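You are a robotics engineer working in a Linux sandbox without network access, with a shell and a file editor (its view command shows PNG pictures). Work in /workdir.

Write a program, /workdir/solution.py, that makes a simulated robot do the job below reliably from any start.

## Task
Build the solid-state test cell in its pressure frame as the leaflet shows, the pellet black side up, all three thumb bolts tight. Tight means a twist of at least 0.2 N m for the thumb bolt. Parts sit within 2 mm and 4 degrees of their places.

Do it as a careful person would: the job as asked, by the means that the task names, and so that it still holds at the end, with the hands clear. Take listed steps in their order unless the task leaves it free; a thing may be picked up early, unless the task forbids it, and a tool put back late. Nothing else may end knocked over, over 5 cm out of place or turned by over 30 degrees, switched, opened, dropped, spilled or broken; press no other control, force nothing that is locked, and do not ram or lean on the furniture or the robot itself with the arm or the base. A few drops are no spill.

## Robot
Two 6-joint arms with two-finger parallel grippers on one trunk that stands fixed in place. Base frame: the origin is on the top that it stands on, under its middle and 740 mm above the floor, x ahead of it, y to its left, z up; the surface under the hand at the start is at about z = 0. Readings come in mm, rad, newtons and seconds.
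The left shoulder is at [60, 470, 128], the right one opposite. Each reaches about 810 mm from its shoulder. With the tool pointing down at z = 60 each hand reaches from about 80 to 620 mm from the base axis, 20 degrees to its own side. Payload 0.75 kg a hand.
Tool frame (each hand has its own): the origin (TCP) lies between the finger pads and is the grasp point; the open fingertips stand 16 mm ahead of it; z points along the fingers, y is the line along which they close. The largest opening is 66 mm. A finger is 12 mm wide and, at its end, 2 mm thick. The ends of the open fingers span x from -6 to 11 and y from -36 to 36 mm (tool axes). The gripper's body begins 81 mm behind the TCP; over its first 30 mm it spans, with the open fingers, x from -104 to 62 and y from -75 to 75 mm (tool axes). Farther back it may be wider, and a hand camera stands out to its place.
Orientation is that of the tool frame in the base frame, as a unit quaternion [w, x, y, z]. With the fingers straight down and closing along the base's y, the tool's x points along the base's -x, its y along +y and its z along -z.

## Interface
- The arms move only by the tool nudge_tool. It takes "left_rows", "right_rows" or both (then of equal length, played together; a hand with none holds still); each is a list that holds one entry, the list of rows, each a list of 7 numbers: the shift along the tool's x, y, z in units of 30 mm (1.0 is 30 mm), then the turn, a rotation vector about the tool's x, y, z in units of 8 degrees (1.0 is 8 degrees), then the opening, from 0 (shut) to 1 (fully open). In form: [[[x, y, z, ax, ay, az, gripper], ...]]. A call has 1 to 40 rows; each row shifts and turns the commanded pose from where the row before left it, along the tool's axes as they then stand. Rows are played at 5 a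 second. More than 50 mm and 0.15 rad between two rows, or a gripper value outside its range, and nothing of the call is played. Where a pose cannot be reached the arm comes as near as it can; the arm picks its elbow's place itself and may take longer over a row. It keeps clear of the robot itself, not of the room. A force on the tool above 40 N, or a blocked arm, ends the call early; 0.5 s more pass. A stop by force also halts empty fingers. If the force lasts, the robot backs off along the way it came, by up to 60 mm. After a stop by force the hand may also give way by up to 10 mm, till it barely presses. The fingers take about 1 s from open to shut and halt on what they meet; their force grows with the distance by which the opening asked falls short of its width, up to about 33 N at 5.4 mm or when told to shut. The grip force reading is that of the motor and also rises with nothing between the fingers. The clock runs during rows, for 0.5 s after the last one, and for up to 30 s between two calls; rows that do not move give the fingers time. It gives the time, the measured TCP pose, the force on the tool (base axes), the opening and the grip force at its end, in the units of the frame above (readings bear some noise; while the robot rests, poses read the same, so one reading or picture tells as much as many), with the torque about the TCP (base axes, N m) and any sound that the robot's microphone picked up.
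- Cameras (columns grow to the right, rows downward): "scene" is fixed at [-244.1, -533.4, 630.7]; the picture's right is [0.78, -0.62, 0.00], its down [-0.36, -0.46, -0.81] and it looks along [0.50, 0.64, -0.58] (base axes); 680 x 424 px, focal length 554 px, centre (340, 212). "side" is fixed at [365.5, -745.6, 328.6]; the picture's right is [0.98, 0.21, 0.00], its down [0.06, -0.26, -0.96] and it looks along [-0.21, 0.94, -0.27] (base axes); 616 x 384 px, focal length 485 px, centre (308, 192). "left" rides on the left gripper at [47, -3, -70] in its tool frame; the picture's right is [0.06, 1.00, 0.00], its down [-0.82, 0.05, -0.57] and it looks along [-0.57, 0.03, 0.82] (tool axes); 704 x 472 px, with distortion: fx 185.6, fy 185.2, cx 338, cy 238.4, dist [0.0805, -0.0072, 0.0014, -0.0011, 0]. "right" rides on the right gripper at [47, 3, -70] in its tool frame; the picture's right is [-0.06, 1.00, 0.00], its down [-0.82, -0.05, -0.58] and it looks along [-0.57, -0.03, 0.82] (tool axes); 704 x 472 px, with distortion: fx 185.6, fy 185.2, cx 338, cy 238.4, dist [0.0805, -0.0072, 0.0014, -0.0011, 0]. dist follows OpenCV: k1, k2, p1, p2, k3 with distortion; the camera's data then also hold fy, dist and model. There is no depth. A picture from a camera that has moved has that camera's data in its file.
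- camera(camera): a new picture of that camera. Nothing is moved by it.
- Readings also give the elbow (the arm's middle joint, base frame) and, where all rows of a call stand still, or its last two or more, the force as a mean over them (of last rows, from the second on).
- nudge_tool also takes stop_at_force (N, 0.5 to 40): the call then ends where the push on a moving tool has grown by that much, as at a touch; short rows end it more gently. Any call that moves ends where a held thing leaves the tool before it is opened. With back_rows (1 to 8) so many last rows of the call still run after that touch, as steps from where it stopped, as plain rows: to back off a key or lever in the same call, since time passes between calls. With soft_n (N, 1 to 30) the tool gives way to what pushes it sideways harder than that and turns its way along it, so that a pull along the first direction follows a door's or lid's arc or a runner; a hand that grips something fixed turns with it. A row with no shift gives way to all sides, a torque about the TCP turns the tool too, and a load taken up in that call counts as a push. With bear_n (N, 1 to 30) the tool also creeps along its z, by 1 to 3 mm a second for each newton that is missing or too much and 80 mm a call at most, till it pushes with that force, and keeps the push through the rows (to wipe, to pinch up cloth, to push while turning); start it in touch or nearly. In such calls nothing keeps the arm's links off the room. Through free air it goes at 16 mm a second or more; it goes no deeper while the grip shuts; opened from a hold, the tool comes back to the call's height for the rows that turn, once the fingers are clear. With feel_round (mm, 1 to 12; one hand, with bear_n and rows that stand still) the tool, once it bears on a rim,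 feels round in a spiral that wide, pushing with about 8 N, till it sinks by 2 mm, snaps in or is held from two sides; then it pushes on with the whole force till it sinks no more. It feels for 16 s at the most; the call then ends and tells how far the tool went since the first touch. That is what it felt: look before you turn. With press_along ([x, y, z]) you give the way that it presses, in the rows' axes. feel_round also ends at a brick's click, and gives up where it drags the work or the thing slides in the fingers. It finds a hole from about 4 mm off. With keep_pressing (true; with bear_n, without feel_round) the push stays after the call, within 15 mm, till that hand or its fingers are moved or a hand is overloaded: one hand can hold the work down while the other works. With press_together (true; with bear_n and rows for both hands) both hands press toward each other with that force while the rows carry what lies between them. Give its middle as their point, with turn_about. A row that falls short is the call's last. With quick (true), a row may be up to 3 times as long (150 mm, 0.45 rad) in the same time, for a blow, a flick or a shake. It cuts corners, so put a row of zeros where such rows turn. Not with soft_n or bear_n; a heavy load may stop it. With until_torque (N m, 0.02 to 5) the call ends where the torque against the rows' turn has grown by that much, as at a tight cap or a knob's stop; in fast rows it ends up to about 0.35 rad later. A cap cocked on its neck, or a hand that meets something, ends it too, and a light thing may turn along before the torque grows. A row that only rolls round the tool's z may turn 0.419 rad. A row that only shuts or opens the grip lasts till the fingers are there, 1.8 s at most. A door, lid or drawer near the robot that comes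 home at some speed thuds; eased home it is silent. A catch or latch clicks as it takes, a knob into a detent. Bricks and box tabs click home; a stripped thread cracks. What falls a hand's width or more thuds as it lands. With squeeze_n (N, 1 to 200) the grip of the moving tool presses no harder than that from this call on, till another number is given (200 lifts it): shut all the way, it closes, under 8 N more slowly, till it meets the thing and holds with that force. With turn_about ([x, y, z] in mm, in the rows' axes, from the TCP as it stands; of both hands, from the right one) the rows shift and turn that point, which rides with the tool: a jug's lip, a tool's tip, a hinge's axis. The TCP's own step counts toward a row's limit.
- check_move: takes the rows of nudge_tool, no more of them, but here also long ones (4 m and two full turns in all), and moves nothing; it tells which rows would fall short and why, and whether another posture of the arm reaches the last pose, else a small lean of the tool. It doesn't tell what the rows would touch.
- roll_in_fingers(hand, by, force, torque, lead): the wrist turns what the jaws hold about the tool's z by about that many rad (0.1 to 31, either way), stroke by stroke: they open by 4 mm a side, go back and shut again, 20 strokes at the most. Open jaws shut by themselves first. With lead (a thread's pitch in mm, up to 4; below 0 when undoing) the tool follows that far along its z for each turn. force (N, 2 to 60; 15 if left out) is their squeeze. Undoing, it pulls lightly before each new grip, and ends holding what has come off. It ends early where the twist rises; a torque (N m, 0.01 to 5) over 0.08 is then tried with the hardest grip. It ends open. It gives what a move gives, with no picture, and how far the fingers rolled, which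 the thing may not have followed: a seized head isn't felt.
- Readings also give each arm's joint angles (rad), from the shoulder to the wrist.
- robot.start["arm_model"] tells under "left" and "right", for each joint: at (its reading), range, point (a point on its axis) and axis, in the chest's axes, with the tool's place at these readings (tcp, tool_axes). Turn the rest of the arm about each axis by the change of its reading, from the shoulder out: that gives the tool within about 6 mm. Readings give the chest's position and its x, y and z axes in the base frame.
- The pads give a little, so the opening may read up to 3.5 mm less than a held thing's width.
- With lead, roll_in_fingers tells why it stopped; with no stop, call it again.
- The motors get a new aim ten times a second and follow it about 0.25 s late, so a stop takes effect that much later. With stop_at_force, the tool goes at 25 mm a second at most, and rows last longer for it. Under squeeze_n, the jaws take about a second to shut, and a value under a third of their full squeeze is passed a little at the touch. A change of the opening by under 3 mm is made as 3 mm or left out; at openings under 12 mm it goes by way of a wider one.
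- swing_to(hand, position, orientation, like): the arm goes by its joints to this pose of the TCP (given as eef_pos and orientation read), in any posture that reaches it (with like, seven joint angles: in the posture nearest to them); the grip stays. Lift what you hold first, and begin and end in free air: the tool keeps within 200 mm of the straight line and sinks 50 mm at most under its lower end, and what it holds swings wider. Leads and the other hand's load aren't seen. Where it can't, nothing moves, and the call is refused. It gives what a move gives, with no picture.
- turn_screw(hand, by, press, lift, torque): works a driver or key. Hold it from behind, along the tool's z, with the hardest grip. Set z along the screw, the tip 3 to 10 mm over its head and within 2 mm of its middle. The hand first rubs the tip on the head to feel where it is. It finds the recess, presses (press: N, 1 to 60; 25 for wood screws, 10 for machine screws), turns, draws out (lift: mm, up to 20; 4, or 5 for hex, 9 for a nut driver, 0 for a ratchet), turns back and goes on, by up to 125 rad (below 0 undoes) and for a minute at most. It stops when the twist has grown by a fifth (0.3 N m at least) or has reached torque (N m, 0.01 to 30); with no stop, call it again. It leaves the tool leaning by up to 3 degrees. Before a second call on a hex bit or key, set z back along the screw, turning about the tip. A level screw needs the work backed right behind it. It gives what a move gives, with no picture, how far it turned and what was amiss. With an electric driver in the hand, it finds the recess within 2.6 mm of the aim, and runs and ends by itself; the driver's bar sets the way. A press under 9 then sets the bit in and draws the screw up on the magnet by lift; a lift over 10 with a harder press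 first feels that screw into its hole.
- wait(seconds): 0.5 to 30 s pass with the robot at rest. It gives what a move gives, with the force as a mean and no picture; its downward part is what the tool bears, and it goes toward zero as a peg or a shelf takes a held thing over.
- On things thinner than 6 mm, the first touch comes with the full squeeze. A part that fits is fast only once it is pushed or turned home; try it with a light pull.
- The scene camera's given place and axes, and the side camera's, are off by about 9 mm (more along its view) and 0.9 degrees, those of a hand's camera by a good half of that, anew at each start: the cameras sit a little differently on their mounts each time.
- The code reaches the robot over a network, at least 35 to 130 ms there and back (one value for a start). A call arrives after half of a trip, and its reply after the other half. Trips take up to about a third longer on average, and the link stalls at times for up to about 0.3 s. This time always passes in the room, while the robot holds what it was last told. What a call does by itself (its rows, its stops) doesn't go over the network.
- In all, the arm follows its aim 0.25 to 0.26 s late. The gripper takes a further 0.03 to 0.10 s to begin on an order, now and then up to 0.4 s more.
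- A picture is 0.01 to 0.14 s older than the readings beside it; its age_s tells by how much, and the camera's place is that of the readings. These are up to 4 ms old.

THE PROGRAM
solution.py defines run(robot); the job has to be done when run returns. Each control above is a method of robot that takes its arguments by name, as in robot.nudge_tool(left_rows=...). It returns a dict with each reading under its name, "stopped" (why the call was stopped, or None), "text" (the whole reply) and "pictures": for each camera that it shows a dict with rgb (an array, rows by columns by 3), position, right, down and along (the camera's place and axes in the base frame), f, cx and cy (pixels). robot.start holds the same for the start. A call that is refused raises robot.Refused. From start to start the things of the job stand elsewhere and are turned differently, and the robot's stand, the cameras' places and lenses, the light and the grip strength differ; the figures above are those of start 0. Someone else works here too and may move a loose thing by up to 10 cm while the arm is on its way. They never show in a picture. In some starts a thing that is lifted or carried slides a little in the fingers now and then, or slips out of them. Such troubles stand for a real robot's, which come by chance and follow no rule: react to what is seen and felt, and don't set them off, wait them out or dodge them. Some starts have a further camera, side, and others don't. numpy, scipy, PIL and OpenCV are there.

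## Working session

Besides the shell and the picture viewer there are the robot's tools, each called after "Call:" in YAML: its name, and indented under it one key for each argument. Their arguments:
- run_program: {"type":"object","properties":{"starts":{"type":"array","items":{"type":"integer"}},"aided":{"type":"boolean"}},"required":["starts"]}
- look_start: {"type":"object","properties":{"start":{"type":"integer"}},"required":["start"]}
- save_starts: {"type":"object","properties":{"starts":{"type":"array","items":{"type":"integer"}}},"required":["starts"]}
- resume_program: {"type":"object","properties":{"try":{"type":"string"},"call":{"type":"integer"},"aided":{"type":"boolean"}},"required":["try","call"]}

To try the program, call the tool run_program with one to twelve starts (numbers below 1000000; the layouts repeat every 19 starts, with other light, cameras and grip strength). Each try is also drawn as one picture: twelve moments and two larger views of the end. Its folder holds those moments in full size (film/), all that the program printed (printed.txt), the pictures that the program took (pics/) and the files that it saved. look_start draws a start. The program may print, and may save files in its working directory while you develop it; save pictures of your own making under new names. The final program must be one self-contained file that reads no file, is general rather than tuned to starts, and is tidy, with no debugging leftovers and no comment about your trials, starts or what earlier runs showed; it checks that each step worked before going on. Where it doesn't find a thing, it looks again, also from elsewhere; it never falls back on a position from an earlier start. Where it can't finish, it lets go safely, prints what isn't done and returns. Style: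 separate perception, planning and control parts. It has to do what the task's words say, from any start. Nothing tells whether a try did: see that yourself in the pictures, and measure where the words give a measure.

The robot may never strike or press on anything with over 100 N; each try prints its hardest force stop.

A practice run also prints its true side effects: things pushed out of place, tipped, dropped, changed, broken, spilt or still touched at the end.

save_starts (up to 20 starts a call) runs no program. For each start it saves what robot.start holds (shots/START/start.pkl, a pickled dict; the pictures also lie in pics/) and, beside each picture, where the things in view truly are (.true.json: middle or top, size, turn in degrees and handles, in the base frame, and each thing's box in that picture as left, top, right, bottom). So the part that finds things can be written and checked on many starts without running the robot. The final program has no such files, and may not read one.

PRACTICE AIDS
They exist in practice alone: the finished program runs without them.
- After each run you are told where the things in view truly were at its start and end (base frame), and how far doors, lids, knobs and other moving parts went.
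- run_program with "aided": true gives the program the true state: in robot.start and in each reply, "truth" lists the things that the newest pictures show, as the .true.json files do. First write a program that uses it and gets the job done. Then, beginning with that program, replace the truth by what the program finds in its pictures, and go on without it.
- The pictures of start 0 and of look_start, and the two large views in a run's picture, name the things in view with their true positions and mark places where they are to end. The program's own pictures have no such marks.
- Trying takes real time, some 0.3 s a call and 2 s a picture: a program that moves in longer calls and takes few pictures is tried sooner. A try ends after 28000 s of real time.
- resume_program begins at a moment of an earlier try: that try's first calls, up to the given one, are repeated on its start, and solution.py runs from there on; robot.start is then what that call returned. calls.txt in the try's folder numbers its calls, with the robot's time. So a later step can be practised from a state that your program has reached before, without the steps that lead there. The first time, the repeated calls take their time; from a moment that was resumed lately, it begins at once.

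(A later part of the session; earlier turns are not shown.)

```bash
cd /workdir; cat src/30_picture.py src/40_shapes.py src/45_parts.py
```

```text
# =====================================================================
# Perception: pictures and the fitting of outlines
# =====================================================================

EDGE_COLOURS = np.array([[0.333, 0.333, 0.333], [-1.6, 1.6, 0.0], [0.6, 0.6, -1.2]], np.float32)

# Corners of the finger on the +y side, from its pad's plane, in tool axes.
FINGER_HULL = np.array([[-1.8, 0.0, 16.0], [7.3, 0.0, 16.0], [8.0, 1.3, 16.0], [-22.0, 5.5, -42.0], [22.0, 5.5, -42.0],
                        [-22.0, 30.0, -42.0], [22.0, 30.0, -42.0], [-22.0, 7.0, -66.0], [22.0, 7.0, -66.0],
                        [-22.0, 30.0, -66.0], [22.0, 30.0, -66.0]])


def camera_pose(data):
    axes = np.array([data["right"], data["down"], data["along"]], float).T
    return Pose(data["position"], Rotation.from_matrix(axes).as_matrix())


class Picture:
    """A hand camera's picture, with the best known pose of the tool and of the camera on it."""

    def __init__(self, data, angles, tool, mount, opening):
        self.rgb = data["rgb"]
        self.size = np.array(self.rgb.shape[1::-1])
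        self.focal = np.array([data["f"], data["fy"]], float)
        self.centre = np.array([data["cx"], data["cy"]], float)
        self.distortion = np.array(data["dist"], float)
        self.angles, self.tool, self.mount, self.opening = angles, tool, mount, opening
        self.masked = np.zeros(self.rgb.shape[:2], np.uint8)

    @property
    @lru_cache(maxsize=5)
    def colours(self):
        """Lightness and two colour differences, smoothed against the grain."""
        colours = cv2.transform(self.rgb.astype(np.float32), EDGE_COLOURS)
        return cv2.merge([cv2.GaussianBlur(plane, (0, 0), blur) for plane, blur in zip(cv2.split(colours), (0.5, 0.9, 0.9))])

    @property
    def camera(self):
        return self.tool @ self.mount

    def pixels(self, local):
        """Pixels of points given in the camera's axes; far outside for points out of view."""
        flat = local[..., :2] / np.maximum(local[..., 2:], 1e-3)
        x, y = flat[..., :1], flat[..., 1:]
        r2 = np.minimum(x * x + y * y, 6.0)
        k1, k2, p1, p2, _ = self.distortion
        skew = np.concatenate([2 * p1 * x * y + p2 * (r2 + 2 * x * x), p1 * (r2 + 2 * y * y) + 2 * p2 * x * y], -1)
        bent = flat * (1 + k1 * r2 + k2 * r2 * r2) + np.where(r2 < 6.0, skew, 0.0)
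        return np.clip(bent * self.focal + self.centre, -5000, 5000)

    def project(self, points):
        return self.pixels(self.camera.local(points))

    def mask_fingers(self):
        self.masked[:] = 0
        for side in (1, -1):
            corners = (FINGER_HULL + [0, self.opening / 2, 0]) * [1, side, 1]
            share = np.linspace(0, 1, 7)[:, None, None, None]
            local = self.mount.local((corners[:, None] * share + corners[None] * (1 - share)).reshape(-1, 3))
            outline = self.pixels(local[local[:, 2] > 5]).astype(np.int32)
            cv2.fillConvexPoly(self.masked, cv2.convexHull(outline), 1)
        self.masked = cv2.dilate(self.masked, np.ones((5, 5), np.uint8))

    def shows(self, pixels):
        inside = np.all((pixels > 3) & (pixels < self.size - 4), axis=-1)
        index = np.where(inside[..., None], pixels + 0.5, 0).astype(int)
        return inside & (self.masked[index[..., 1], index[..., 0]] == 0)

    def normals(self, points, tangents):
        pixels = self.project(points)
        return pixels, unit(self.project(points + 0.1 * tangents) - pixels)[..., ::-1] * [1, -1]

    def nearest_edges(self, pixels, normals, reach):
        """For each pixel, the offset along its normal to a strong edge nearby, and that edge's worth."""
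        steps = np.arange(-reach - 1, reach + 1.01, 0.5)
        line = pixels[:, None] + steps[None, :, None] * normals[:, None]
        profile = sum(cv2.remap(self.colours, (line + side * normals[:, None, ::-1] * [1, -1]).astype(np.float32),
                                None, cv2.INTER_CUBIC, borderMode=cv2.BORDER_REPLICATE) for side in (-1, 0, 1)) / 3
        slope = np.linalg.norm(profile[:, 2:] - profile[:, :-2], axis=2)
        slope /= 0.5 * profile[:, :, 0].mean(axis=1, keepdims=True) + 40
        before, here, after = slope[:, :-2], slope[:, 1:-1], slope[:, 2:]
        offsets = steps[2:-2] + np.clip(0.25 * (before - after) / np.minimum(before - 2 * here + after, -1e-9), -1, 1)
        strength = np.where((here >= before) & (here > after), here, 0.0)
        best = (np.minimum(strength, 0.3) * np.exp(-(offsets / reach) ** 2)).argmax(axis=1)
        rows = np.arange(len(best))
        return offsets[rows, best], np.clip((strength[rows, best] - 0.03) / 0.08, 0, 1)

    def best_shifts(self, pixels, normals, reach, count=1):
        """The pixel shifts at which an outline lies best on the picture's edges."""
        low = np.maximum(pixels.min(axis=0).astype(int) - reach - 6, 0)
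        high = np.minimum(pixels.max(axis=0).astype(int) + reach + 7, self.size)
        window = np.s_[low[1]:high[1], low[0]:high[0]]
        soft = cv2.GaussianBlur(self.colours[window], (0, 0), 0.9)
        scale = (self.masked[window] == 0)[:, :, None] / (4 * soft[:, :, :1] + 320)
        gx, gy = cv2.Sobel(soft, -1, 1, 0) * scale, cv2.Sobel(soft, -1, 0, 1) * scale
        xx, xy, yy = (np.pad((a * b).sum(axis=2), reach + 1) for a, b in ((gx, gx), (gx, gy), (gy, gy)))
        score = np.zeros((2 * reach + 1, 2 * reach + 1), np.float32)
        for (u, v), (nx, ny) in zip(np.round(pixels).astype(int) - low + 1, normals):
            near = np.s_[v:v + 2 * reach + 1, u:u + 2 * reach + 1]
            across = np.abs(nx * nx * xx[near] + 2 * nx * ny * xy[near] + ny * ny * yy[near])
            along = np.abs(xx[near] + yy[near] - across)
            score += np.clip(np.sqrt(across) - np.sqrt(along), -0.02, 0.07)
        rows, columns = np.nonzero(score == cv2.dilate(score, np.ones((5, 5), np.uint8)))
        order = np.argsort(-score[rows, columns])[:count]
        return np.c_[columns[order], rows[order]] - reach


class Fit:
    """A pose found in a picture. support: the share of the expected outline that lies on edges."""

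    def __init__(self, pose, support=0.0, points=0, information=None):
        self.pose, self.support, self.points, self.information = pose, support, points, information


def visible_outline(picture, shape, pose, blockers=()):
    eye = picture.camera.p
    points, tangents = shape.outline(pose.local(eye))
    points, tangents = pose.apply(points), tangents @ pose.R.T
    seen = picture.shows(picture.project(points))
    for other, place in blockers:
        seen &= ~other.hides(place.local(points), place.local(eye), -1.0)
    return points[seen], tangents[seen]


def refine_pose(picture, shape, start, expected, doubt, blockers, reaches):
    """Draws an outline onto the nearby edges. doubt: covariance of the pose about the expected one."""
    pose, prior = start, np.linalg.inv(doubt)
    for reach in reaches:
        points, tangents = visible_outline(picture, shape, pose, blockers)
        if len(points) < 8:
            return Fit(pose)
        pixels, normals = picture.normals(points, tangents)
        offsets, worth = picture.nearest_edges(pixels, normals, reach)
        edges, own = pixels + normals * offsets[:, None], pose.local(points)
        slopes = np.stack([((picture.project(points + 0.1 * axis) - pixels) * normals).sum(axis=1) / 0.1
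                           for axis in np.eye(3)], axis=1)
        jacobian = np.c_[slopes, np.cross(points - pose.p, slopes)]
        for round_ in range(4):
            errors = ((picture.project(pose.apply(own)) - edges) * normals).sum(axis=1)
            weights = worth / (1 + (errors / max(0.8, 0.6 * reach * 0.7 ** round_)) ** 2) ** 2 / 0.6 ** 2
            information = jacobian.T @ (jacobian * weights[:, None])
            pull = jacobian.T @ (weights * errors) + prior @ expected.change_to(pose)
            pose = pose.varied(-np.linalg.solve(information + prior, pull))
    agreed = float((worth * np.exp(-(errors / 0.9) ** 4)).sum())
    return Fit(pose, agreed / len(points), len(points), information)


def fit_pose(picture, shape, expected, doubt, search=0.0, blockers=(), tries=3):
    """Finds a shape within about search mm of where it is expected."""
    doubt = np.diag(np.square(doubt)) if np.ndim(doubt) == 1 else doubt
    points, tangents = visible_outline(picture, shape, expected, blockers)
    if len(points) < 8:
        return Fit(expected)
    if not search:
        return refine_pose(picture, shape, expected, expected, doubt, blockers, (3, 2, 2))
    pixels, normals = picture.normals(points, tangents)
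    middle = points.mean(axis=0)
    slopes = np.array([picture.project(middle + axis) - picture.project(middle) for axis in np.eye(3)]).T
    spread = doubt[:3, :3] @ slopes.T @ np.linalg.inv(slopes @ doubt[:3, :3] @ slopes.T + 1e-3 * np.eye(2))
    reach = int(np.clip(search * np.abs(slopes).max(), 3, 60))
    fits = [refine_pose(picture, shape, expected.shifted(spread @ shift), expected, doubt, blockers,
                        (6, 4, 3, 2, 2) if shape.radius > 40 else (3, 2, 2))
            for shift in picture.best_shifts(pixels, normals, reach, tries)]
    return max(fits, key=lambda fit: fit.support * min(1.0, fit.points / (0.7 * len(points))))


# =====================================================================
# Perception: shapes of the parts (mm; each stands on its origin)
# =====================================================================

def circle(radius, z, centre=(0.0, 0.0), spacing=2.0):
    count = max(16, int(2 * np.pi * radius / spacing))
    angles = np.arange(count) * 2 * np.pi / count
    out = np.c_[np.cos(angles), np.sin(angles), np.zeros(count)]
    return at_height(centre, z) + radius * out, np.cross(UP, out)


def segment(a, b, spacing=2.0):
    a, b = np.array(a, float), np.array(b, float)
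    count = max(1, int(np.linalg.norm(b - a) / spacing))
    return a + (b - a) * ((np.arange(count) + 0.5) / count)[:, None], np.tile(unit(b - a), (count, 1))


def joined(curves):
    return np.vstack([c[0] for c in curves]), np.vstack([c[1] for c in curves])


def sight_lines(points, eye, low, high):
    """Ends of the stretch of each line of sight that runs between two heights, and whether there is one."""
    rise = eye[2] - points[:, 2]
    rise = np.where(np.abs(rise) < 1e-6, 1e-6, rise)
    shares = np.sort(np.clip((np.array([[low], [high]]) - points[:, 2]) / rise, 0, 1), axis=0)
    first, last = (points[:, :2] + (eye - points)[:, :2] * share[:, None] for share in shares)
    return first, last, shares[1] > shares[0] + 1e-9


class Turned:
    """A round part made of tubes (inner radius, outer radius, bottom, top), with rims (radius, z) that show."""

    def __init__(self, tubes, rims, flanks=()):
        self.tubes, self.flanks = tubes, flanks
        self.radius = max(tube[1] for tube in tubes)
        self.height = max(tube[3] for tube in tubes)
        self.edges = joined([circle(radius, z, spacing=min(2.0, radius / 5)) for radius, z in rims])

    def outline(self, eye):
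        curves = [self.edges]
        for radius, low, high in self.flanks:
            if np.hypot(eye[0], eye[1]) > radius + 3:
                half = np.arccos(radius / np.hypot(eye[0], eye[1]))
                for side in (half, -half):
                    foot = radius * heading(np.arctan2(eye[1], eye[0]) + side)
                    curves.append(segment(at_height(foot, low), at_height(foot, high), 2.5))
        points, tangents = joined(curves)
        seen = ~self.hides(points, eye, 0.7)
        return points[seen], tangents[seen]

    def distance(self, flat):
        return np.linalg.norm(flat, axis=1) - self.radius

    def hides(self, points, eye, slack):
        hidden = np.zeros(len(points), bool)
        for inner, outer, low, high in self.tubes:
            first, last, passes = sight_lines(points, eye, low + 0.1 * slack, high - 0.1 * slack)
            way = last - first
            share = np.clip(-(first * way).sum(axis=1) / ((way * way).sum(axis=1) + 1e-9), 0, 1)
            nearest = np.linalg.norm(first + way * share[:, None], axis=1)
            farthest = np.maximum(np.linalg.norm(first, axis=1), np.linalg.norm(last, axis=1))
            hidden |= passes & (nearest < outer - slack) & ((farthest > inner + slack) | (inner == 0))
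        return hidden

    @cached_property
    def surface(self):
        return np.vstack([circle(outer, z, spacing=5.0)[0] for _, outer, low, high in self.tubes
                          for z in np.linspace(low, high, int((high - low) / 8) + 2)])


class Slab:
    """A convex plate with rounded corners, known by the outline of its top and by marks on it."""

    def __init__(self, corners, rounding, height, marks=(), knob=None):
        self.corners, self.rounding, self.height, self.knob = np.array(corners, float), rounding, height, knob
        self.radius = np.linalg.norm(self.corners, axis=1).max() + rounding
        ways = unit(np.roll(self.corners, -1, axis=0) - self.corners)
        self.outward = ways[:, ::-1] * [1, -1]
        curves = list(marks)
        for i, corner in enumerate(self.corners):
            out, before = self.outward[i], self.outward[i - 1]
            following = self.corners[(i + 1) % len(ways)]
            curves.append(segment(at_height(corner + rounding * out, height),
                                  at_height(following + rounding * out, height), 3.0))
            points, tangents = circle(rounding, height, corner, 3.0)
            arc = unit(points[:, :2] - corner) @ unit(out + before) > out @ unit(out + before)
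            curves.append((points[arc], tangents[arc]))
        self.edges = joined(curves)

    def outline(self, eye):
        if self.knob is None:
            return self.edges
        points, tangents = joined([self.edges, self.knob.outline(eye)])
        seen = ~self.knob.hides(points, eye, 0.7)
        return points[seen], tangents[seen]

    def distance(self, flat):
        """Plan-view distance of points from the plate's edge; negative inside."""
        from_corners = flat[:, None] - self.corners
        inside = (from_corners * self.outward).sum(axis=2).max(axis=1)
        ways = np.roll(self.corners, -1, axis=0) - self.corners
        share = np.clip((from_corners * ways).sum(axis=2) / (ways * ways).sum(axis=1), 0, 1)
        outside = np.linalg.norm(from_corners - share[:, :, None] * ways, axis=2).min(axis=1)
        return np.where(inside < 0, inside, outside) - self.rounding

    def hides(self, points, eye, slack):
        first, last, passes = sight_lines(points, eye, 0.0, self.height)
        hidden = passes & (np.minimum(self.distance(first), self.distance(last)) < -slack)
        return hidden if self.knob is None else hidden | self.knob.hides(points, eye, slack)

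    @cached_property
    def surface(self):
        steps = np.arange(-self.radius, self.radius, 9.0)
        grid = np.stack(np.meshgrid(steps, steps, [self.height]), axis=-1).reshape(-1, 3)
        parts = [self.edges[0][::2], self.edges[0][::2] * [1, 1, 0], grid[self.distance(grid[:, :2]) < 0]]
        return np.vstack(parts + ([] if self.knob is None else [self.knob.surface]))


class Easel:
    """A panel that leans back, toward +x, from a foot that runs along y, with a prop behind it."""

    def __init__(self, width, length, lean):
        self.half, self.foot = np.array([0.0, width / 2, 0.0]), np.array([0.0, 0.0, 4.0])
        self.slope, self.radius = length * np.array([np.sin(lean), 0.0, np.cos(lean)]), np.hypot(width / 2, length / 2)
        self.height = self.slope[2]
        corners = self.foot + np.array([-self.half, self.half, self.slope + self.half, self.slope - self.half])
        self.edges = joined([segment(a, b, 5.0) for a, b in zip(corners, np.roll(corners, -1, axis=0))])

    def outline(self, eye):
        return self.edges

    def distance(self, flat):
        return np.max([-flat[:, 0], flat[:, 0] - self.slope[0], np.abs(flat[:, 1]) - self.half[1]], axis=0)

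    def hides(self, points, eye, slack):
        normal = np.cross(self.half, self.slope)
        share = ((self.foot - points) @ normal) / ((eye - points) @ normal + 1e-9)
        crossing = points + (eye - points) * share[:, None]
        return (share > 0.02) & (share < 1) & (self.distance(crossing) < 0)

    @cached_property
    def surface(self):
        ups = [self.foot + share * self.slope for share in np.linspace(0, 1, 24)]
        rows = [segment(up - 1.04 * self.half, up + 1.04 * self.half, 12.0)[0] for up in ups]
        props = [segment(up + side * self.half, at_height(up + side * self.half, 0.0), 15.0)[0]
                 for up in ups[1::2] for side in (0.9, -0.9)]
        return np.vstack(rows + props)


def rectangle(length, width, rounding):
    x, y = length / 2 - rounding, width / 2 - rounding
    return [(x, -y), (x, y), (-x, y), (-x, -y)]


BOLT_PLACES = [45.0 * heading(angle * DEG) for angle in (90, 210, 330)]
BASE_TOP = 21.0
PLATE_TOP = 13.6

BASE = Slab(rectangle(124.0, 124.0, 8.0), 8.0, BASE_TOP)
RECESS = Turned([(0, 20.6, 0, BASE_TOP)], [(20.6, BASE_TOP)])
SOCKET = Turned([(0, 7.8, 0, BASE_TOP)], [(7.8, BASE_TOP)])
RACK = Slab(rectangle(152.0, 80.0, 3.0), 3.0, 27.0)
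TRAY = Slab(rectangle(190.0, 50.0, 3.0), 3.0, 12.0)
LEAFLET = Easel(420.0, 300.0, 30.0 * DEG)
ARM_FOOT = Turned([(0, 105, 0, 12), (0, 70, 12, 120)], [(105, 12)])
MAST_FOOT = Turned([(0, 46, 0, 45)], [(46, 30)])
PLATE = Slab([place[:2] for place in BOLT_PLACES], 14.0, PLATE_TOP, [circle(5.2, PLATE_TOP, place) for place in BOLT_PLACES],
             Turned([(0, 9, PLATE_TOP, 28)], [(9, 28)], [(9, PLATE_TOP, 28)]))
CUP = Turned([(0, 20, 0, 10), (16.5, 20, 10, 14)], [(20, 14), (16.5, 13.4), (20, 1)], [(20, 1, 14)])
STEEL_PISTON = Turned([(0, 16, 0, 12), (0, 6.45, 12, 38)], [(15.9, 12), (6.45, 38), (15.9, 0.7)], [(6.45, 14, 38)])
RING = Turned([(6.8, 11, 0, 4)], [(11.1, 3.2), (6.76, 3.3)])
BODY = Turned([(6.7, 20, 0, 6), (6.7, 15, 6, 35.5), (11.76, 15, 35.5, 38)],
              [(15.05, 37.8), (11.76, 37.9), (6.64, 35.5), (20.15, 5.7), (20.1, 0.7)], [(15, 6, 38)])
JACKET = Turned([(15.5, 20, 0, 24)], [(19.9, 23.8), (16, 24), (19.9, 0.5)], [(20, 0, 24)])
PELLET = Turned([(0, 6.5, 0, 6)], [(6.53, 6.2), (6.58, 2.3)])
BRASS_PISTON = Turned([(0, 6.5, 0, 12), (0, 16, 12, 24)], [(16.15, 23.3), (16.1, 12.1)], [(16.1, 12, 23)])
CAP = Turned([(0, 20, 0, 14)], [(20.1, 13.7), (20, 0.7)], [(20, 1, 14)])
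SLEEVE = Turned([(3.3, 7, 0, 91)], [(7, 91), (3.3, 91), (7, 0.5)], [(7, 1, 91)])
BOLT = Turned([(0, 3, 0, 109), (0, 13, 109, 119)], [(13, 119), (13, 109)], [(2.9, 8, 100)])


class Fingertips:
    """The edges of both fingertips that the hand's own camera sees, in tool axes."""

    radius = 60.0
    EDGES = np.array([[[15.5, 18.16, -22.0], [7.97, 1.32, 16.05]],
                      [[7.22, 0.19, 15.76], [-1.81, 0.07, 15.57]],
                      [[-1.74, 0.02, 15.98], [-15.53, 3.83, -22.0]]])

    def __init__(self, opening):
        self.opening = opening

    def outline(self, eye):
        curves = [segment(*((edge + [0, self.opening / 2, 0]) * [1, side, 1]), 1.0)
                  for edge in self.EDGES for side in (1, -1)]
        return joined([(points[1:-1], tangents[1:-1]) for points, tangents in curves])


# =====================================================================
# The parts and what is known about them
# =====================================================================

@dataclass(frozen=True)
class Kind:
    """What is known of a part beforehand. Heights are those of its underside, in mm."""

    name: str
    shape: object
    entry: float        # where it first meets the cell
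    release: float      # as deep as the fingers can take it
    seat: float         # where it ends
    tips: float         # the fingertips hold it this far above its underside
    width: float        # and it is this wide there
    squeeze: float      # N
    mate: object = None     # the shape that centres it, if that is not the base
    play: float = 0.8       # it still finds its way in from this far off


class Kinds:
    cup = Kind("white cup", CUP, 21.0, 17.0, 17.0, 6.0, 40.0, 15.0)
    steel_piston = Kind("steel piston", STEEL_PISTON, 31.0, 27.0, 27.0, 20.0, 13.0, 20.0, CUP)
    lower_ring = Kind("lower seal ring", RING, 65.0, 39.0, 39.0, 0.8, 22.0, 3.0, STEEL_PISTON)
    body = Kind("cell body", BODY, 65.0, 43.0, 43.0, 18.0, 30.0, 15.0, STEEL_PISTON)
    jacket = Kind("steel jacket", JACKET, 81.0, 49.0, 49.0, 8.0, 40.0, 20.0, BODY)
    pellet = Kind("pellet", PELLET, 78.6, 76.2, 65.0, 3.4, 13.0, 6.0, BODY)
    upper_ring = Kind("upper seal ring", RING, 81.0, 78.5, 78.2, 2.0, 22.0, 3.0, BODY)
    brass_piston = Kind("brass piston", BRASS_PISTON, 82.5, 71.0, 71.0, 14.0, 32.0, 20.0, BODY)
    cap = Kind("black cap", CAP, 95.0, 91.0, 91.0, 4.0, 40.0, 15.0, BRASS_PISTON)
    sleeve = Kind("spacer sleeve", SLEEVE, 21.0, 15.5, 15.5, 72.0, 14.0, 20.0)
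    plate = Kind("pressure plate", PLATE, 106.5, 101.0, 101.0, 17.0, 18.0, 30.0)
    bolt = Kind("thumb bolt", BOLT, 115.0, 14.3, 14.3, 110.5, 26.0, 20.0, PLATE, 2.5)


CENTRE = np.zeros(3)
LOOSE = [Kinds.plate, Kinds.cup, Kinds.cap, Kinds.body, Kinds.brass_piston, Kinds.jacket, Kinds.steel_piston]
CONTENTS = {RACK: [(Kinds.sleeve, (x, -25.0, 8.0)) for x in (-52.0, 0.0, 52.0)]
                  + [(Kinds.bolt, (x, 23.0, 3.5)) for x in (-52.0, 0.0, 52.0)],
            TRAY: [(Kinds.pellet, (-21.5, 0.0, 22.0)), (Kinds.upper_ring, (22.5, 0.0, 22.0)),
                   (Kinds.lower_ring, (68.5, 0.0, 22.0))]}
LEAFLET_STEPS = ([(kind, CENTRE) for kind in (Kinds.cup, Kinds.steel_piston, Kinds.lower_ring, Kinds.body, Kinds.jacket,
                                              Kinds.pellet, Kinds.upper_ring, Kinds.brass_piston, Kinds.cap)]
                 + [(Kinds.sleeve, place) for place in BOLT_PLACES] + [(Kinds.plate, CENTRE)]
                 + [(Kinds.bolt, place) for place in BOLT_PLACES])


class Trouble(Exception):
    """A step went wrong."""


class Missing(Trouble):
    """A part, or the base, is not where it was expected."""

    def __init__(self, what):
        super().__init__("the %s is not where it was" % ("base" if what is BASE else what.kind.name))
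        self.what = what


class Thing:
    """One part, where it was last seen. Once it is fitted, its pose is kept relative to the base."""

    def __init__(self, kind, pose, holder=None):
        self.kind, self.pose, self.holder = kind, pose, holder
        self.bound_for, self.fitted = None, None


class World:
    """All that is known to stand on the table."""

    MAST = np.vstack([circle(34.0, z, (-0.25 * z, 0.0), 10.0)[0] for z in range(60, 500, 15)])

    def __init__(self):
        self.base, self.things, self.fixtures = None, [], {}
        self.robot = [(MAST_FOOT, Pose(CENTRE))]

    def move_base(self, pose):
        self.base = settled(pose, 0.0)
        for thing in self.things:
            if thing.fitted is not None:
                thing.pose = self.base @ thing.fitted

    def move_holder(self, shape, pose):
        for thing in self.things:
            if thing.holder is shape:
                thing.pose = pose @ self.fixtures[shape].inverse() @ thing.pose
        self.fixtures[shape] = pose

    def fitted(self, shape):
        return [thing for thing in self.things if thing.fitted is not None and thing.kind.shape is shape]

    def solids(self, without=()):
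        """Shape and pose of everything."""
        known = list(self.fixtures.items()) + ([] if self.base is None else [(BASE, self.base)])
        return (self.robot + [(shape, pose) for shape, pose in known if shape not in without]
                + [(thing.kind.shape, thing.pose) for thing in self.things if thing not in without])

    def blockers(self, point, without=()):
        return [(shape, pose) for shape, pose in self.solids(without) if apart(pose.p, point) < shape.radius + 130]

    def cloud(self, without=()):
        return np.vstack([self.MAST] + [pose.apply(shape.surface) for shape, pose in self.solids(without)])
```

```bash
cd /workdir; cat src/50_calibration.py src/60_search.py
```

```text
# =====================================================================
# Perception: where the tool and its camera truly are
# =====================================================================

class Calibration:
    """One arm's hidden errors: joint offsets, bending under weight, and the camera's seat on the hand."""

    DOUBT = np.r_[np.full(6, 0.03), 0.002, 0.002, 0.02, 0.02, np.full(3, 5.0), np.full(3, 0.01)]
    USUAL_TORQUE = np.array([0.0, 6.0, 3.4, 0.0, 0.0, 0.0])

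    def __init__(self, kinematics, nominal_mount):
        self.kinematics, self.nominal_mount = kinematics, nominal_mount
        self.values = np.zeros(len(self.DOUBT))
        self.finger_sightings, self.base_sightings = [], []

    def deflection(self, a):
        load = self.kinematics.weight_torque(a) - self.USUAL_TORQUE
        return self.values[:6] + np.r_[0.0, self.values[6:10], 0.0] * load

    def tool(self, a):
        return self.kinematics.forward(a + self.deflection(a))

    def angles_for(self, pose):
        """The joint readings at which the tool truly has this pose, or None."""
        a = self.kinematics.inverse(pose)
        return None if a is None else a - self.deflection(a - self.values[:6])

    @property
    def mount(self):
        return self.nominal_mount.varied(self.values[10:])

    def note_fingers(self, picture, fit):
        turn = np.kron(np.eye(2), picture.tool.R)
        doubt = np.linalg.inv(turn.T @ fit.information @ turn) * 4 + np.diag(np.square([0.15] * 3 + [0.002] * 3))
        self.finger_sightings.append((picture.camera.inverse() @ fit.pose, np.linalg.cholesky(np.linalg.inv(doubt)).T))

    def note_base(self, picture, fit):
        doubt = np.linalg.inv(fit.information + 1e-6 * np.eye(6)) + reading_doubt(picture, fit.pose.p)
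        self.base_sightings.append((picture.angles, picture.camera.inverse() @ fit.pose,
                                    np.linalg.cholesky(np.linalg.inv(doubt)).T))

    def misfits(self, base):
        mount = self.mount
        parts = [weight @ Pose(np.zeros(3)).change_to(mount @ seen) for seen, weight in self.finger_sightings]
        parts += [weight @ base.change_to(self.tool(a) @ mount @ seen) for a, seen, weight in self.base_sightings]
        return [part / (1 + part @ part / 30) ** 0.25 for part in parts] + [self.values / self.DOUBT]


def reading_doubt(picture, point, shift=0.35, turn=0.002):
    """Covariance of a thing's pose that comes from the unknown rest of the camera's own pose."""
    carry = np.eye(6)
    carry[:3, 3:] = np.cross(np.eye(3), point - picture.camera.p).T
    return carry @ np.diag(np.square([shift] * 3 + [turn] * 3)) @ carry.T


def calibrate(calibrations, base):
    """Fits both arms' errors and the base's place on the table to all sightings; returns that place."""
    count = len(Calibration.DOUBT)

    def misfits(x):
        moved = base.varied(np.array([x[0], x[1], 0, 0, 0, x[2]]))
        parts = [x[:3] / [50.0, 50.0, 1.0]]
        for i, calibration in enumerate(calibrations):
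            calibration.values = x[3 + i * count:3 + (i + 1) * count]
            parts += calibration.misfits(moved)
        return np.concatenate(parts)

    x = np.concatenate([np.zeros(3)] + [c.values for c in calibrations])
    scale = np.concatenate([[5.0, 5.0, 0.02]] + [c.DOUBT for c in calibrations])
    x = least_squares(misfits, x, x_scale=scale, max_nfev=8).x
    misfits(x)
    return base.varied(np.array([x[0], x[1], 0, 0, 0, x[2]]))


def find_fingertips(picture):
    shape, doubt = Fingertips(picture.opening), [6.0] * 3 + [0.012] * 3
    picture.masked[:] = 0
    fits = [fit_pose(picture, shape, picture.tool.shifted(depth * picture.camera.R[:, 2]), doubt, 16.0, tries=2)
            for depth in (-12, -6, 0, 6, 12)]
    picture.mask_fingers()
    return max(fits, key=lambda fit: fit.support)


# =====================================================================
# Perception: searching the table
# =====================================================================

TABLE = (np.array([-170.0, -640.0]), np.array([640.0, 640.0]))


def around(point, reach):
    return point[:2] - reach, point[:2] + reach


class Chart:
    """The edges that pictures show at one height, merged into a plan view, as vectors of twice their angle."""

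    CELL = 2.0

    def __init__(self, pictures, height, region):
        self.corner = region[0]
        xs, ys = (np.arange(low, high, self.CELL) for low, high in zip(*region))
        grid = np.stack(np.meshgrid(xs, ys, [height], indexing="ij"), axis=-1)[:, :, 0]
        edges, weights = np.zeros(grid.shape[:2] + (2,), np.float32), np.zeros(grid.shape[:2], np.float32)
        for picture in pictures:
            pixels, sight = picture.project(grid), picture.camera.p - grid
            steepness = sight[..., 2] / np.linalg.norm(sight, axis=-1)
            weight = (picture.shows(pixels) * (steepness > 0.45) * steepness ** 3).astype(np.float32)
            weight = cv2.erode(weight, np.ones((3, 3), np.uint8))
            plan = cv2.remap(cv2.GaussianBlur(picture.colours, (0, 0), 0.7), pixels.astype(np.float32), None, cv2.INTER_LINEAR)
            gx, gy = (cv2.Sobel(plan, -1, *order) / (4 * plan[:, :, :1] + 320) for order in ((0, 1), (1, 0)))
            double = np.dstack([(gx * gx - gy * gy).sum(axis=2), 2 * (gx * gy).sum(axis=2)])
            strength = np.sqrt(np.linalg.norm(double, axis=2))
            edges += unit(double) * (np.minimum(strength / 0.12, 1.0) * weight)[..., None]
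            weights += weight
        self.edges = edges / np.maximum(weights, 0.15)[..., None]

    def places(self, curves, period):
        """The poses at which a flat outline, which repeats with this turn, lies best on the edges."""
        points, tangents = curves
        half = int(np.linalg.norm(points[:, :2], axis=1).max() / self.CELL) + 2
        padded = np.pad(self.edges, ((half, half), (half, half), (0, 0)))
        yaws = np.arange(0.0, period, 1.5 / half) if period else np.zeros(1)
        best, best_yaw = np.full(self.edges.shape[:2], -1.0), np.zeros(self.edges.shape[:2])
        for yaw in yaws:
            cells = np.round((points @ rot_z(yaw).T)[:, :2] / self.CELL).astype(int) + half
            double = 2 * (np.arctan2(tangents[:, 1], tangents[:, 0]) + yaw) + np.pi
            stamp = np.zeros((2 * half + 1, 2 * half + 1, 2), np.float32)
            np.add.at(stamp, tuple(cells.T), np.c_[np.cos(double), np.sin(double)] / len(points))
            score = cv2.matchTemplate(padded, stamp, cv2.TM_CCORR)
            best_yaw[score > best], best = yaw, np.maximum(best, score)
        peaks = np.argwhere((best == cv2.dilate(best, np.ones((9, 9), np.uint8))) & (best > 0.12))
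        kept = []
        for cell in sorted(map(tuple, peaks), key=lambda cell: -best[cell])[:600]:
            if len(kept) < 50 and all(apart(cell, other) > 0.4 * half for other in kept):
                kept.append(cell)
        return [Pose(at_height(self.corner + self.CELL * np.array(cell), 0.0), rot_z(best_yaw[cell])) for cell in kept]


def best_views(pictures, shape, pose, count, blockers=()):
    """The pictures that show most of a shape, largest."""
    def worth(picture):
        points, _ = visible_outline(picture, shape, pose, blockers)
        share = len(points) / len(shape.outline(pose.local(picture.camera.p))[0])
        sight = picture.camera.p - pose.p
        return (share > 0.4) * share ** 2 * sight[2] / (sight @ sight)

    rated = sorted(((worth(picture), i) for i, picture in enumerate(pictures)), reverse=True)
    return [pictures[i] for value, i in rated[:count] if value > 0]


def examine(pictures, shape, pose, turn=0.001, slack=4.0, blockers=()):
    """Fits an upright shape near a pose in several pictures at once."""
    fits = [fit_pose(picture, shape, pose, [slack, slack, 1.0, 0.003, 0.003, turn], slack, blockers, tries=1)
            for picture in pictures]
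    if not fits:
        return Fit(pose)
    changes, supports = np.array([pose.change_to(fit.pose) for fit in fits]), np.array([fit.support for fit in fits])
    change = np.average(changes, axis=0, weights=supports ** 3 + 1e-6) * [1, 1, 0, 0, 0, 1]
    agreed = supports * np.exp(-(np.linalg.norm(changes[:, :2] - change[:2], axis=1) / 6.0) ** 2)
    return Fit(pose.varied(change), float(np.sort(agreed)[-2:].mean()), max(fit.points for fit in fits))


def table_colour(picture):
    grid = np.stack(np.meshgrid(np.arange(-60.0, 420, 12), np.arange(-400.0, 400, 12), [0.0]), axis=-1).reshape(-1, 3)
    pixels = picture.project(grid)
    colours = picture.rgb[tuple(pixels[picture.shows(pixels)][:, ::-1].round().astype(int).T)] + 1.0
    if len(colours) < 20:
        return np.array([115.0, 130.0, 105.0])
    greenness = colours[:, 1] / colours[:, [0, 2]].max(axis=1) * (colours[:, 1] > 45)
    return np.median(colours[greenness >= np.median(greenness)], axis=0)


def tint(pictures, points):
    """Lightness, redness and yellowness at some points, beside those of the table."""
    found = []
    for picture in pictures:
        pixels = picture.project(points)
        pixels = pixels[picture.shows(pixels)].round().astype(int)
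        if len(pixels):
            r, g, b = np.log((picture.rgb[pixels[:, 1], pixels[:, 0]] + 8.0) / (table_colour(picture) + 8.0)).T
            found.append(np.median([(r + g + b) / 3, r - g, (r + g) / 2 - b], axis=1))
    return np.median(found, axis=0) if found else np.full(3, 9.0)


class Look:
    """How a shape shows from above: its edge at one height, and the tint, with its spread, at some points."""

    def __init__(self, shape, level, period, probe, usual, spread):
        self.shape, self.level, self.period = shape, level, period
        self.probe, self.usual, self.spread = probe[0], np.array(usual), np.array(spread)
        self.edge = tuple(part[np.abs(shape.edges[0][:, 2] - level) < 1.0] for part in shape.edges)

    def likeness(self, pictures, pose):
        excess = np.abs(tint(pictures, pose.apply(self.probe)) - self.usual) / self.spread - 0.6
        return float(np.exp(-np.square(np.maximum(excess, 0.0)).sum()))


LOOKS = {look.shape: look for look in (
    Look(BASE, BASE_TOP, 90 * DEG, circle(30, BASE_TOP), (0.0, 0.1, -0.1), (3.0, 0.15, 0.25)),
    Look(LEAFLET, 4.0, 180 * DEG, segment((30, -190, 56), (30, 190, 56)), (0.3, 0.12, -0.04), (0.6, 0.1, 0.15)),
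    Look(RACK, 27.0, 180 * DEG, segment((-70, 0, 27), (70, 0, 27)), (-0.08, -0.02, -0.29), (0.4, 0.1, 0.15)),
    Look(TRAY, 12.0, 180 * DEG, segment((-85, 19, 12), (85, 19, 12)), (-0.03, -0.02, -0.29), (0.4, 0.1, 0.15)),
    Look(PLATE, PLATE_TOP, 120 * DEG, circle(24, PLATE_TOP), (-0.05, -0.14, -0.58), (0.5, 0.2, 0.3)),
    Look(CUP, 14.0, 0.0, circle(10, 11), (0.55, 0.1, -0.08), (0.4, 0.1, 0.15)),
    Look(CAP, 14.0, 0.0, circle(12, 14), (-0.55, 0.11, -0.11), (0.6, 0.1, 0.15)),
    Look(BODY, 38.0, 0.0, circle(13.4, 38), (0.17, 0.21, 0.22), (0.4, 0.1, 0.2)),
    Look(BRASS_PISTON, 23.5, 0.0, circle(9, 24), (-0.2, 0.3, 1.0), (1.0, 0.25, 0.6)),
    Look(JACKET, 24.0, 0.0, circle(8, 22), (-0.7, 0.02, -0.02), (0.8, 0.12, 0.18)),
    Look(STEEL_PISTON, 12.0, 0.0, circle(12, 12), (0.0, 0.09, -0.1), (1.0, 0.1, 0.16)),
    Look(RING, 3.2, 0.0, circle(9, 4), (0.0, 0.8, 0.5), (0.7, 0.5, 0.5)),
    Look(PELLET, 6.2, 0.0, circle(3, 6), (-0.65, 0.13, -0.08), (0.6, 0.15, 0.2)),
    Look(SLEEVE, 91.0, 0.0, circle(5.2, 91), (0.5, 0.12, -0.05), (0.5, 0.12, 0.18)),
    Look(BOLT, 119.0, 0.0, circle(8, 119), (0.0, 0.09, -0.1), (1.2, 0.12, 0.2)))}


def recognise(pictures, shape, pose, solids, slack=4.0):
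    """Examines a shape near a pose, by its outline and its colour."""
    look = LOOKS[shape]
    blockers = [(other, place) for other, place in solids if apart(place.p, pose.p) < other.radius + 100]
    views = best_views(pictures, shape, pose, 3, blockers)
    fit = examine(views, shape, pose, 0.05 if look.period else 0.001, slack, blockers)
    fit.support *= look.likeness(views, fit.pose)
    return fit


def floor_under(point, solids):
    return max([place.p[2] + shape.height for shape, place in solids
                if shape.distance(place.local(point)[None, :2])[0] < 4.0], default=0.0)


def search(pictures, shape, region, solids, floor=0.0):
    """The best sighting of a shape that stands upright on the table, or on a known solid of this height."""
    look = LOOKS[shape]
    free = [pose.shifted(UP * floor) for pose in Chart(pictures, floor + look.level, region).places(look.edge, look.period)
            if abs(floor_under(pose.p, solids) - floor) < 2.0]
    return best_of(recognise(pictures, shape, pose, solids) for pose in free[:6])


def best_of(fits):
    return max(fits, key=lambda fit: fit.support, default=Fit(None))


def orient(pictures, pose, period, marks):
    """Of the turns that leave an outline the same, the one at which its marks (shape, place on it) show."""
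    def worth(turned):
        places = [(shape, turned @ Pose(place)) for shape, place in marks]
        return sum(examine(best_views(pictures, *mark, 3), *mark, slack=2.5).support for mark in places)

    return max((Pose(pose.p, pose.R @ rot_z(turn)) for turn in np.arange(0.0, 2 * np.pi - 0.01, period)), key=worth)


def search_leaflet(pictures, solids):
    """The foot of the leaflet is a long bright edge; its sides tell where along that line it stands."""
    look, fits = LOOKS[LEAFLET], []
    for foot in Chart(pictures, look.level, TABLE).places(look.edge, look.period)[:20]:
        foot = Pose(foot.p, foot.R @ rot_z(np.pi if foot.R[:, 0] @ foot.p < 0 else 0.0))
        if len(fits) < 9 and look.likeness(best_views(pictures, LEAFLET, foot, 3), foot) > 0.5:
            fits += [recognise(pictures, LEAFLET, foot @ Pose([0, along, 0]), solids, 25.0) for along in (0, -45, 45)]
    return best_of(fits)


def spot_base(pictures):
    """Sightings (picture, fit) of the base that agree, in pictures whose poses may be some degrees off."""
    found = []
    for picture in pictures:
        chart = Chart([picture], BASE_TOP, around(picture.camera.p, 280.0))
        for pose in chart.places(joined([BASE.edges, RECESS.edges]), 90 * DEG)[:2]:
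            fit = fit_pose(picture, BASE, pose, [15.0] * 3 + [0.06] * 3, 8.0, tries=2)
            recess = fit_pose(picture, RECESS, fit.pose, [0.8] * 3 + [0.001] * 3)
            if fit.support > 0.75 and fit.points > 90 and recess.support > 0.6 and fit.pose.tilt < 12 * DEG:
                found.append((picture, fit))
    groups = [[(picture, fit) for picture, fit in found if apart(fit.pose.p, other.pose.p) < 70] for _, other in found]
    group = max(groups, key=lambda group: sum(fit.support ** 4 * fit.points for _, fit in group), default=[])
    for _, fit in group:
        turn = fit.pose.yaw - group[0][1].pose.yaw
        fit.pose = Pose(fit.pose.p, fit.pose.R @ rot_z(wrap(turn, 90 * DEG) - turn))
    return group


def tool_doubt(tool, spreads):
    """Covariance of a pose, from spreads along and about the axes of a tool."""
    turn = np.kron(np.eye(2), tool.R)
    return turn @ np.diag(np.square(spreads)) @ turn.T


def see_loose(picture, thing, world, search):
    """Fits a part that rests upright near its known place."""
    shape, slack = thing.kind.shape, max(3.0, 0.7 * search)
    doubt = [slack, slack, 0.6, 0.001, 0.001, 0.08 if shape is PLATE else 0.001]
    return fit_pose(picture, shape, thing.pose, doubt, search, world.blockers(thing.pose.p, [thing]))


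def pivoted(tool, pose, angle):
    """A held part's pose after it has swung between the pads."""
    pivot, turn = tool.apply(PINCH), rotation(tool.R[:, 1] * angle)
    return Pose(pivot + turn @ (pose.p - pivot), turn @ pose.R)


def see_held(picture, hold, world):
    """Fits the part in the fingers, which may have slid or pivoted between the pads."""
    shape, expected = hold.kind.shape, picture.tool @ hold.pose
    blockers, spin = world.blockers(expected.p, [hold.thing]), 0.02 if shape is PLATE else 0.012
    fit = fit_pose(picture, shape, expected, tool_doubt(picture.tool, [1.0, 0.8, 0.7, 0.012, 0.012, spin]), 3.0, blockers)
    if fit.support < hold.support - 0.12:
        doubt = tool_doubt(picture.tool, [3.0, 1.0, 3.0, 0.02, 0.08, spin])
        slid = best_of(fit_pose(picture, shape, pivoted(picture.tool, expected, angle), doubt, 8.0, blockers)
                       for angle in (0.0, -0.1, 0.1))
        fit = slid if slid.support > fit.support + 0.1 else fit
    return fit


def shank_contrast(picture, bolt, angles):
    """How much a held bolt's shank stands out from what lies beside it, where its end would be at these swings."""
    poses = [pivoted(picture.tool, picture.tool @ bolt, angle) for angle in angles]
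    ends = picture.project(np.array([pose.apply(2.7 * unit(pose.local(picture.camera.p) * [1, 1, 0])) for pose in poses]))
    pose = picture.tool @ bolt
    tip, further, beside = picture.project(np.array([pose.p, pose.apply(15.0 * UP), pose.p + 3.0 * picture.tool.R[:, 1]]))
    along, half = unit(tip - further), np.linalg.norm(beside - tip)
    sides = np.r_[-half - 3, -half - 2, np.linspace(-0.7, 0.7, 7) * half, half + 2, half + 3]
    grid = tip + ((ends - tip) @ along)[:, None, None] * along + sides[:, None] * along[::-1] * [1, -1]
    strip = cv2.remap(picture.colours, grid.astype(np.float32), None, cv2.INTER_LINEAR)
    left = strip[:, :2].mean(axis=1, keepdims=True)
    inside, across = strip[:, 2:-2] - left, strip[:, -2:].mean(axis=1, keepdims=True) - left
    share = np.clip((inside * across).sum(axis=2, keepdims=True) / (np.square(across).sum(axis=2, keepdims=True) + 1e-6), 0, 1)
    contrast = np.sqrt(np.square(inside - share * across).sum(axis=2).mean(axis=1))
    return np.minimum(contrast / (0.5 * strip[:, :, 0].mean(axis=1) + 40), 0.25)


def see_bolt_tip(pictures, bolt):
    """A held bolt's pose in the tool's frame, swung so that it ends where the pictures show its tip."""
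    angles, ramp = np.arange(-11.0, 11.1, 0.25) * DEG, np.linspace(0.3, 1.0, 12)
    contrast = np.mean([shank_contrast(picture, bolt, angles) for picture in pictures], axis=0)
    drop = np.correlate(contrast, np.r_[ramp, 0.0, -ramp[::-1]], "valid") / ramp.sum()
    angles = angles[len(ramp):-len(ramp)]
    best = np.argmax(drop * np.exp(-(angles / (10 * DEG)) ** 2))
    return pivoted(Pose(CENTRE), bolt, angles[best]) if drop[best] > 0.06 else bolt


def in_front(picture, world, point, hold, without):
    """What may hide things near a point, the held part included."""
    if hold is None:
        return world.blockers(point, without)
    return world.blockers(point, without + [hold.thing]) + [(hold.kind.shape, picture.tool @ hold.pose)]


def see_base(picture, world, hold=None):
    """The base as it lies in this picture, or None where it is hidden. Raises Missing where it has gone."""
    blockers = in_front(picture, world, world.base.p, hold, [BASE])
    doubt = reading_doubt(picture, world.base.p, 1.5, 0.003) + np.diag(np.square([0, 0, 0, 0, 0, 0.01]))
    fit = fit_pose(picture, BASE, world.base, doubt, 4.0, blockers)
    if fit.points > 30 and fit.support < 0.6:
        fit = fit_pose(picture, BASE, world.base, doubt + np.diag(np.square([8, 8, 0, 0, 0, 0.08])), 15.0, blockers)
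    if fit.points > 60 and fit.support < 0.4:
        raise Missing(BASE)
    return fit.pose if fit.points > 30 and fit.support > 0.6 else None


def see_fitted(picture, thing, base, world, hold=None, slack=1.0):
    """Fits a part that sits in the frame, where the base has this pose."""
    shape, expected = thing.kind.shape, base @ thing.fitted
    doubt = [slack, slack, 0.3 * slack, 0.004 * slack, 0.004 * slack, 0.015 if shape is PLATE else 0.001]
    return fit_pose(picture, shape, expected, doubt, 1.0 + 1.5 * slack, in_front(picture, world, expected.p, hold, [thing]))
```

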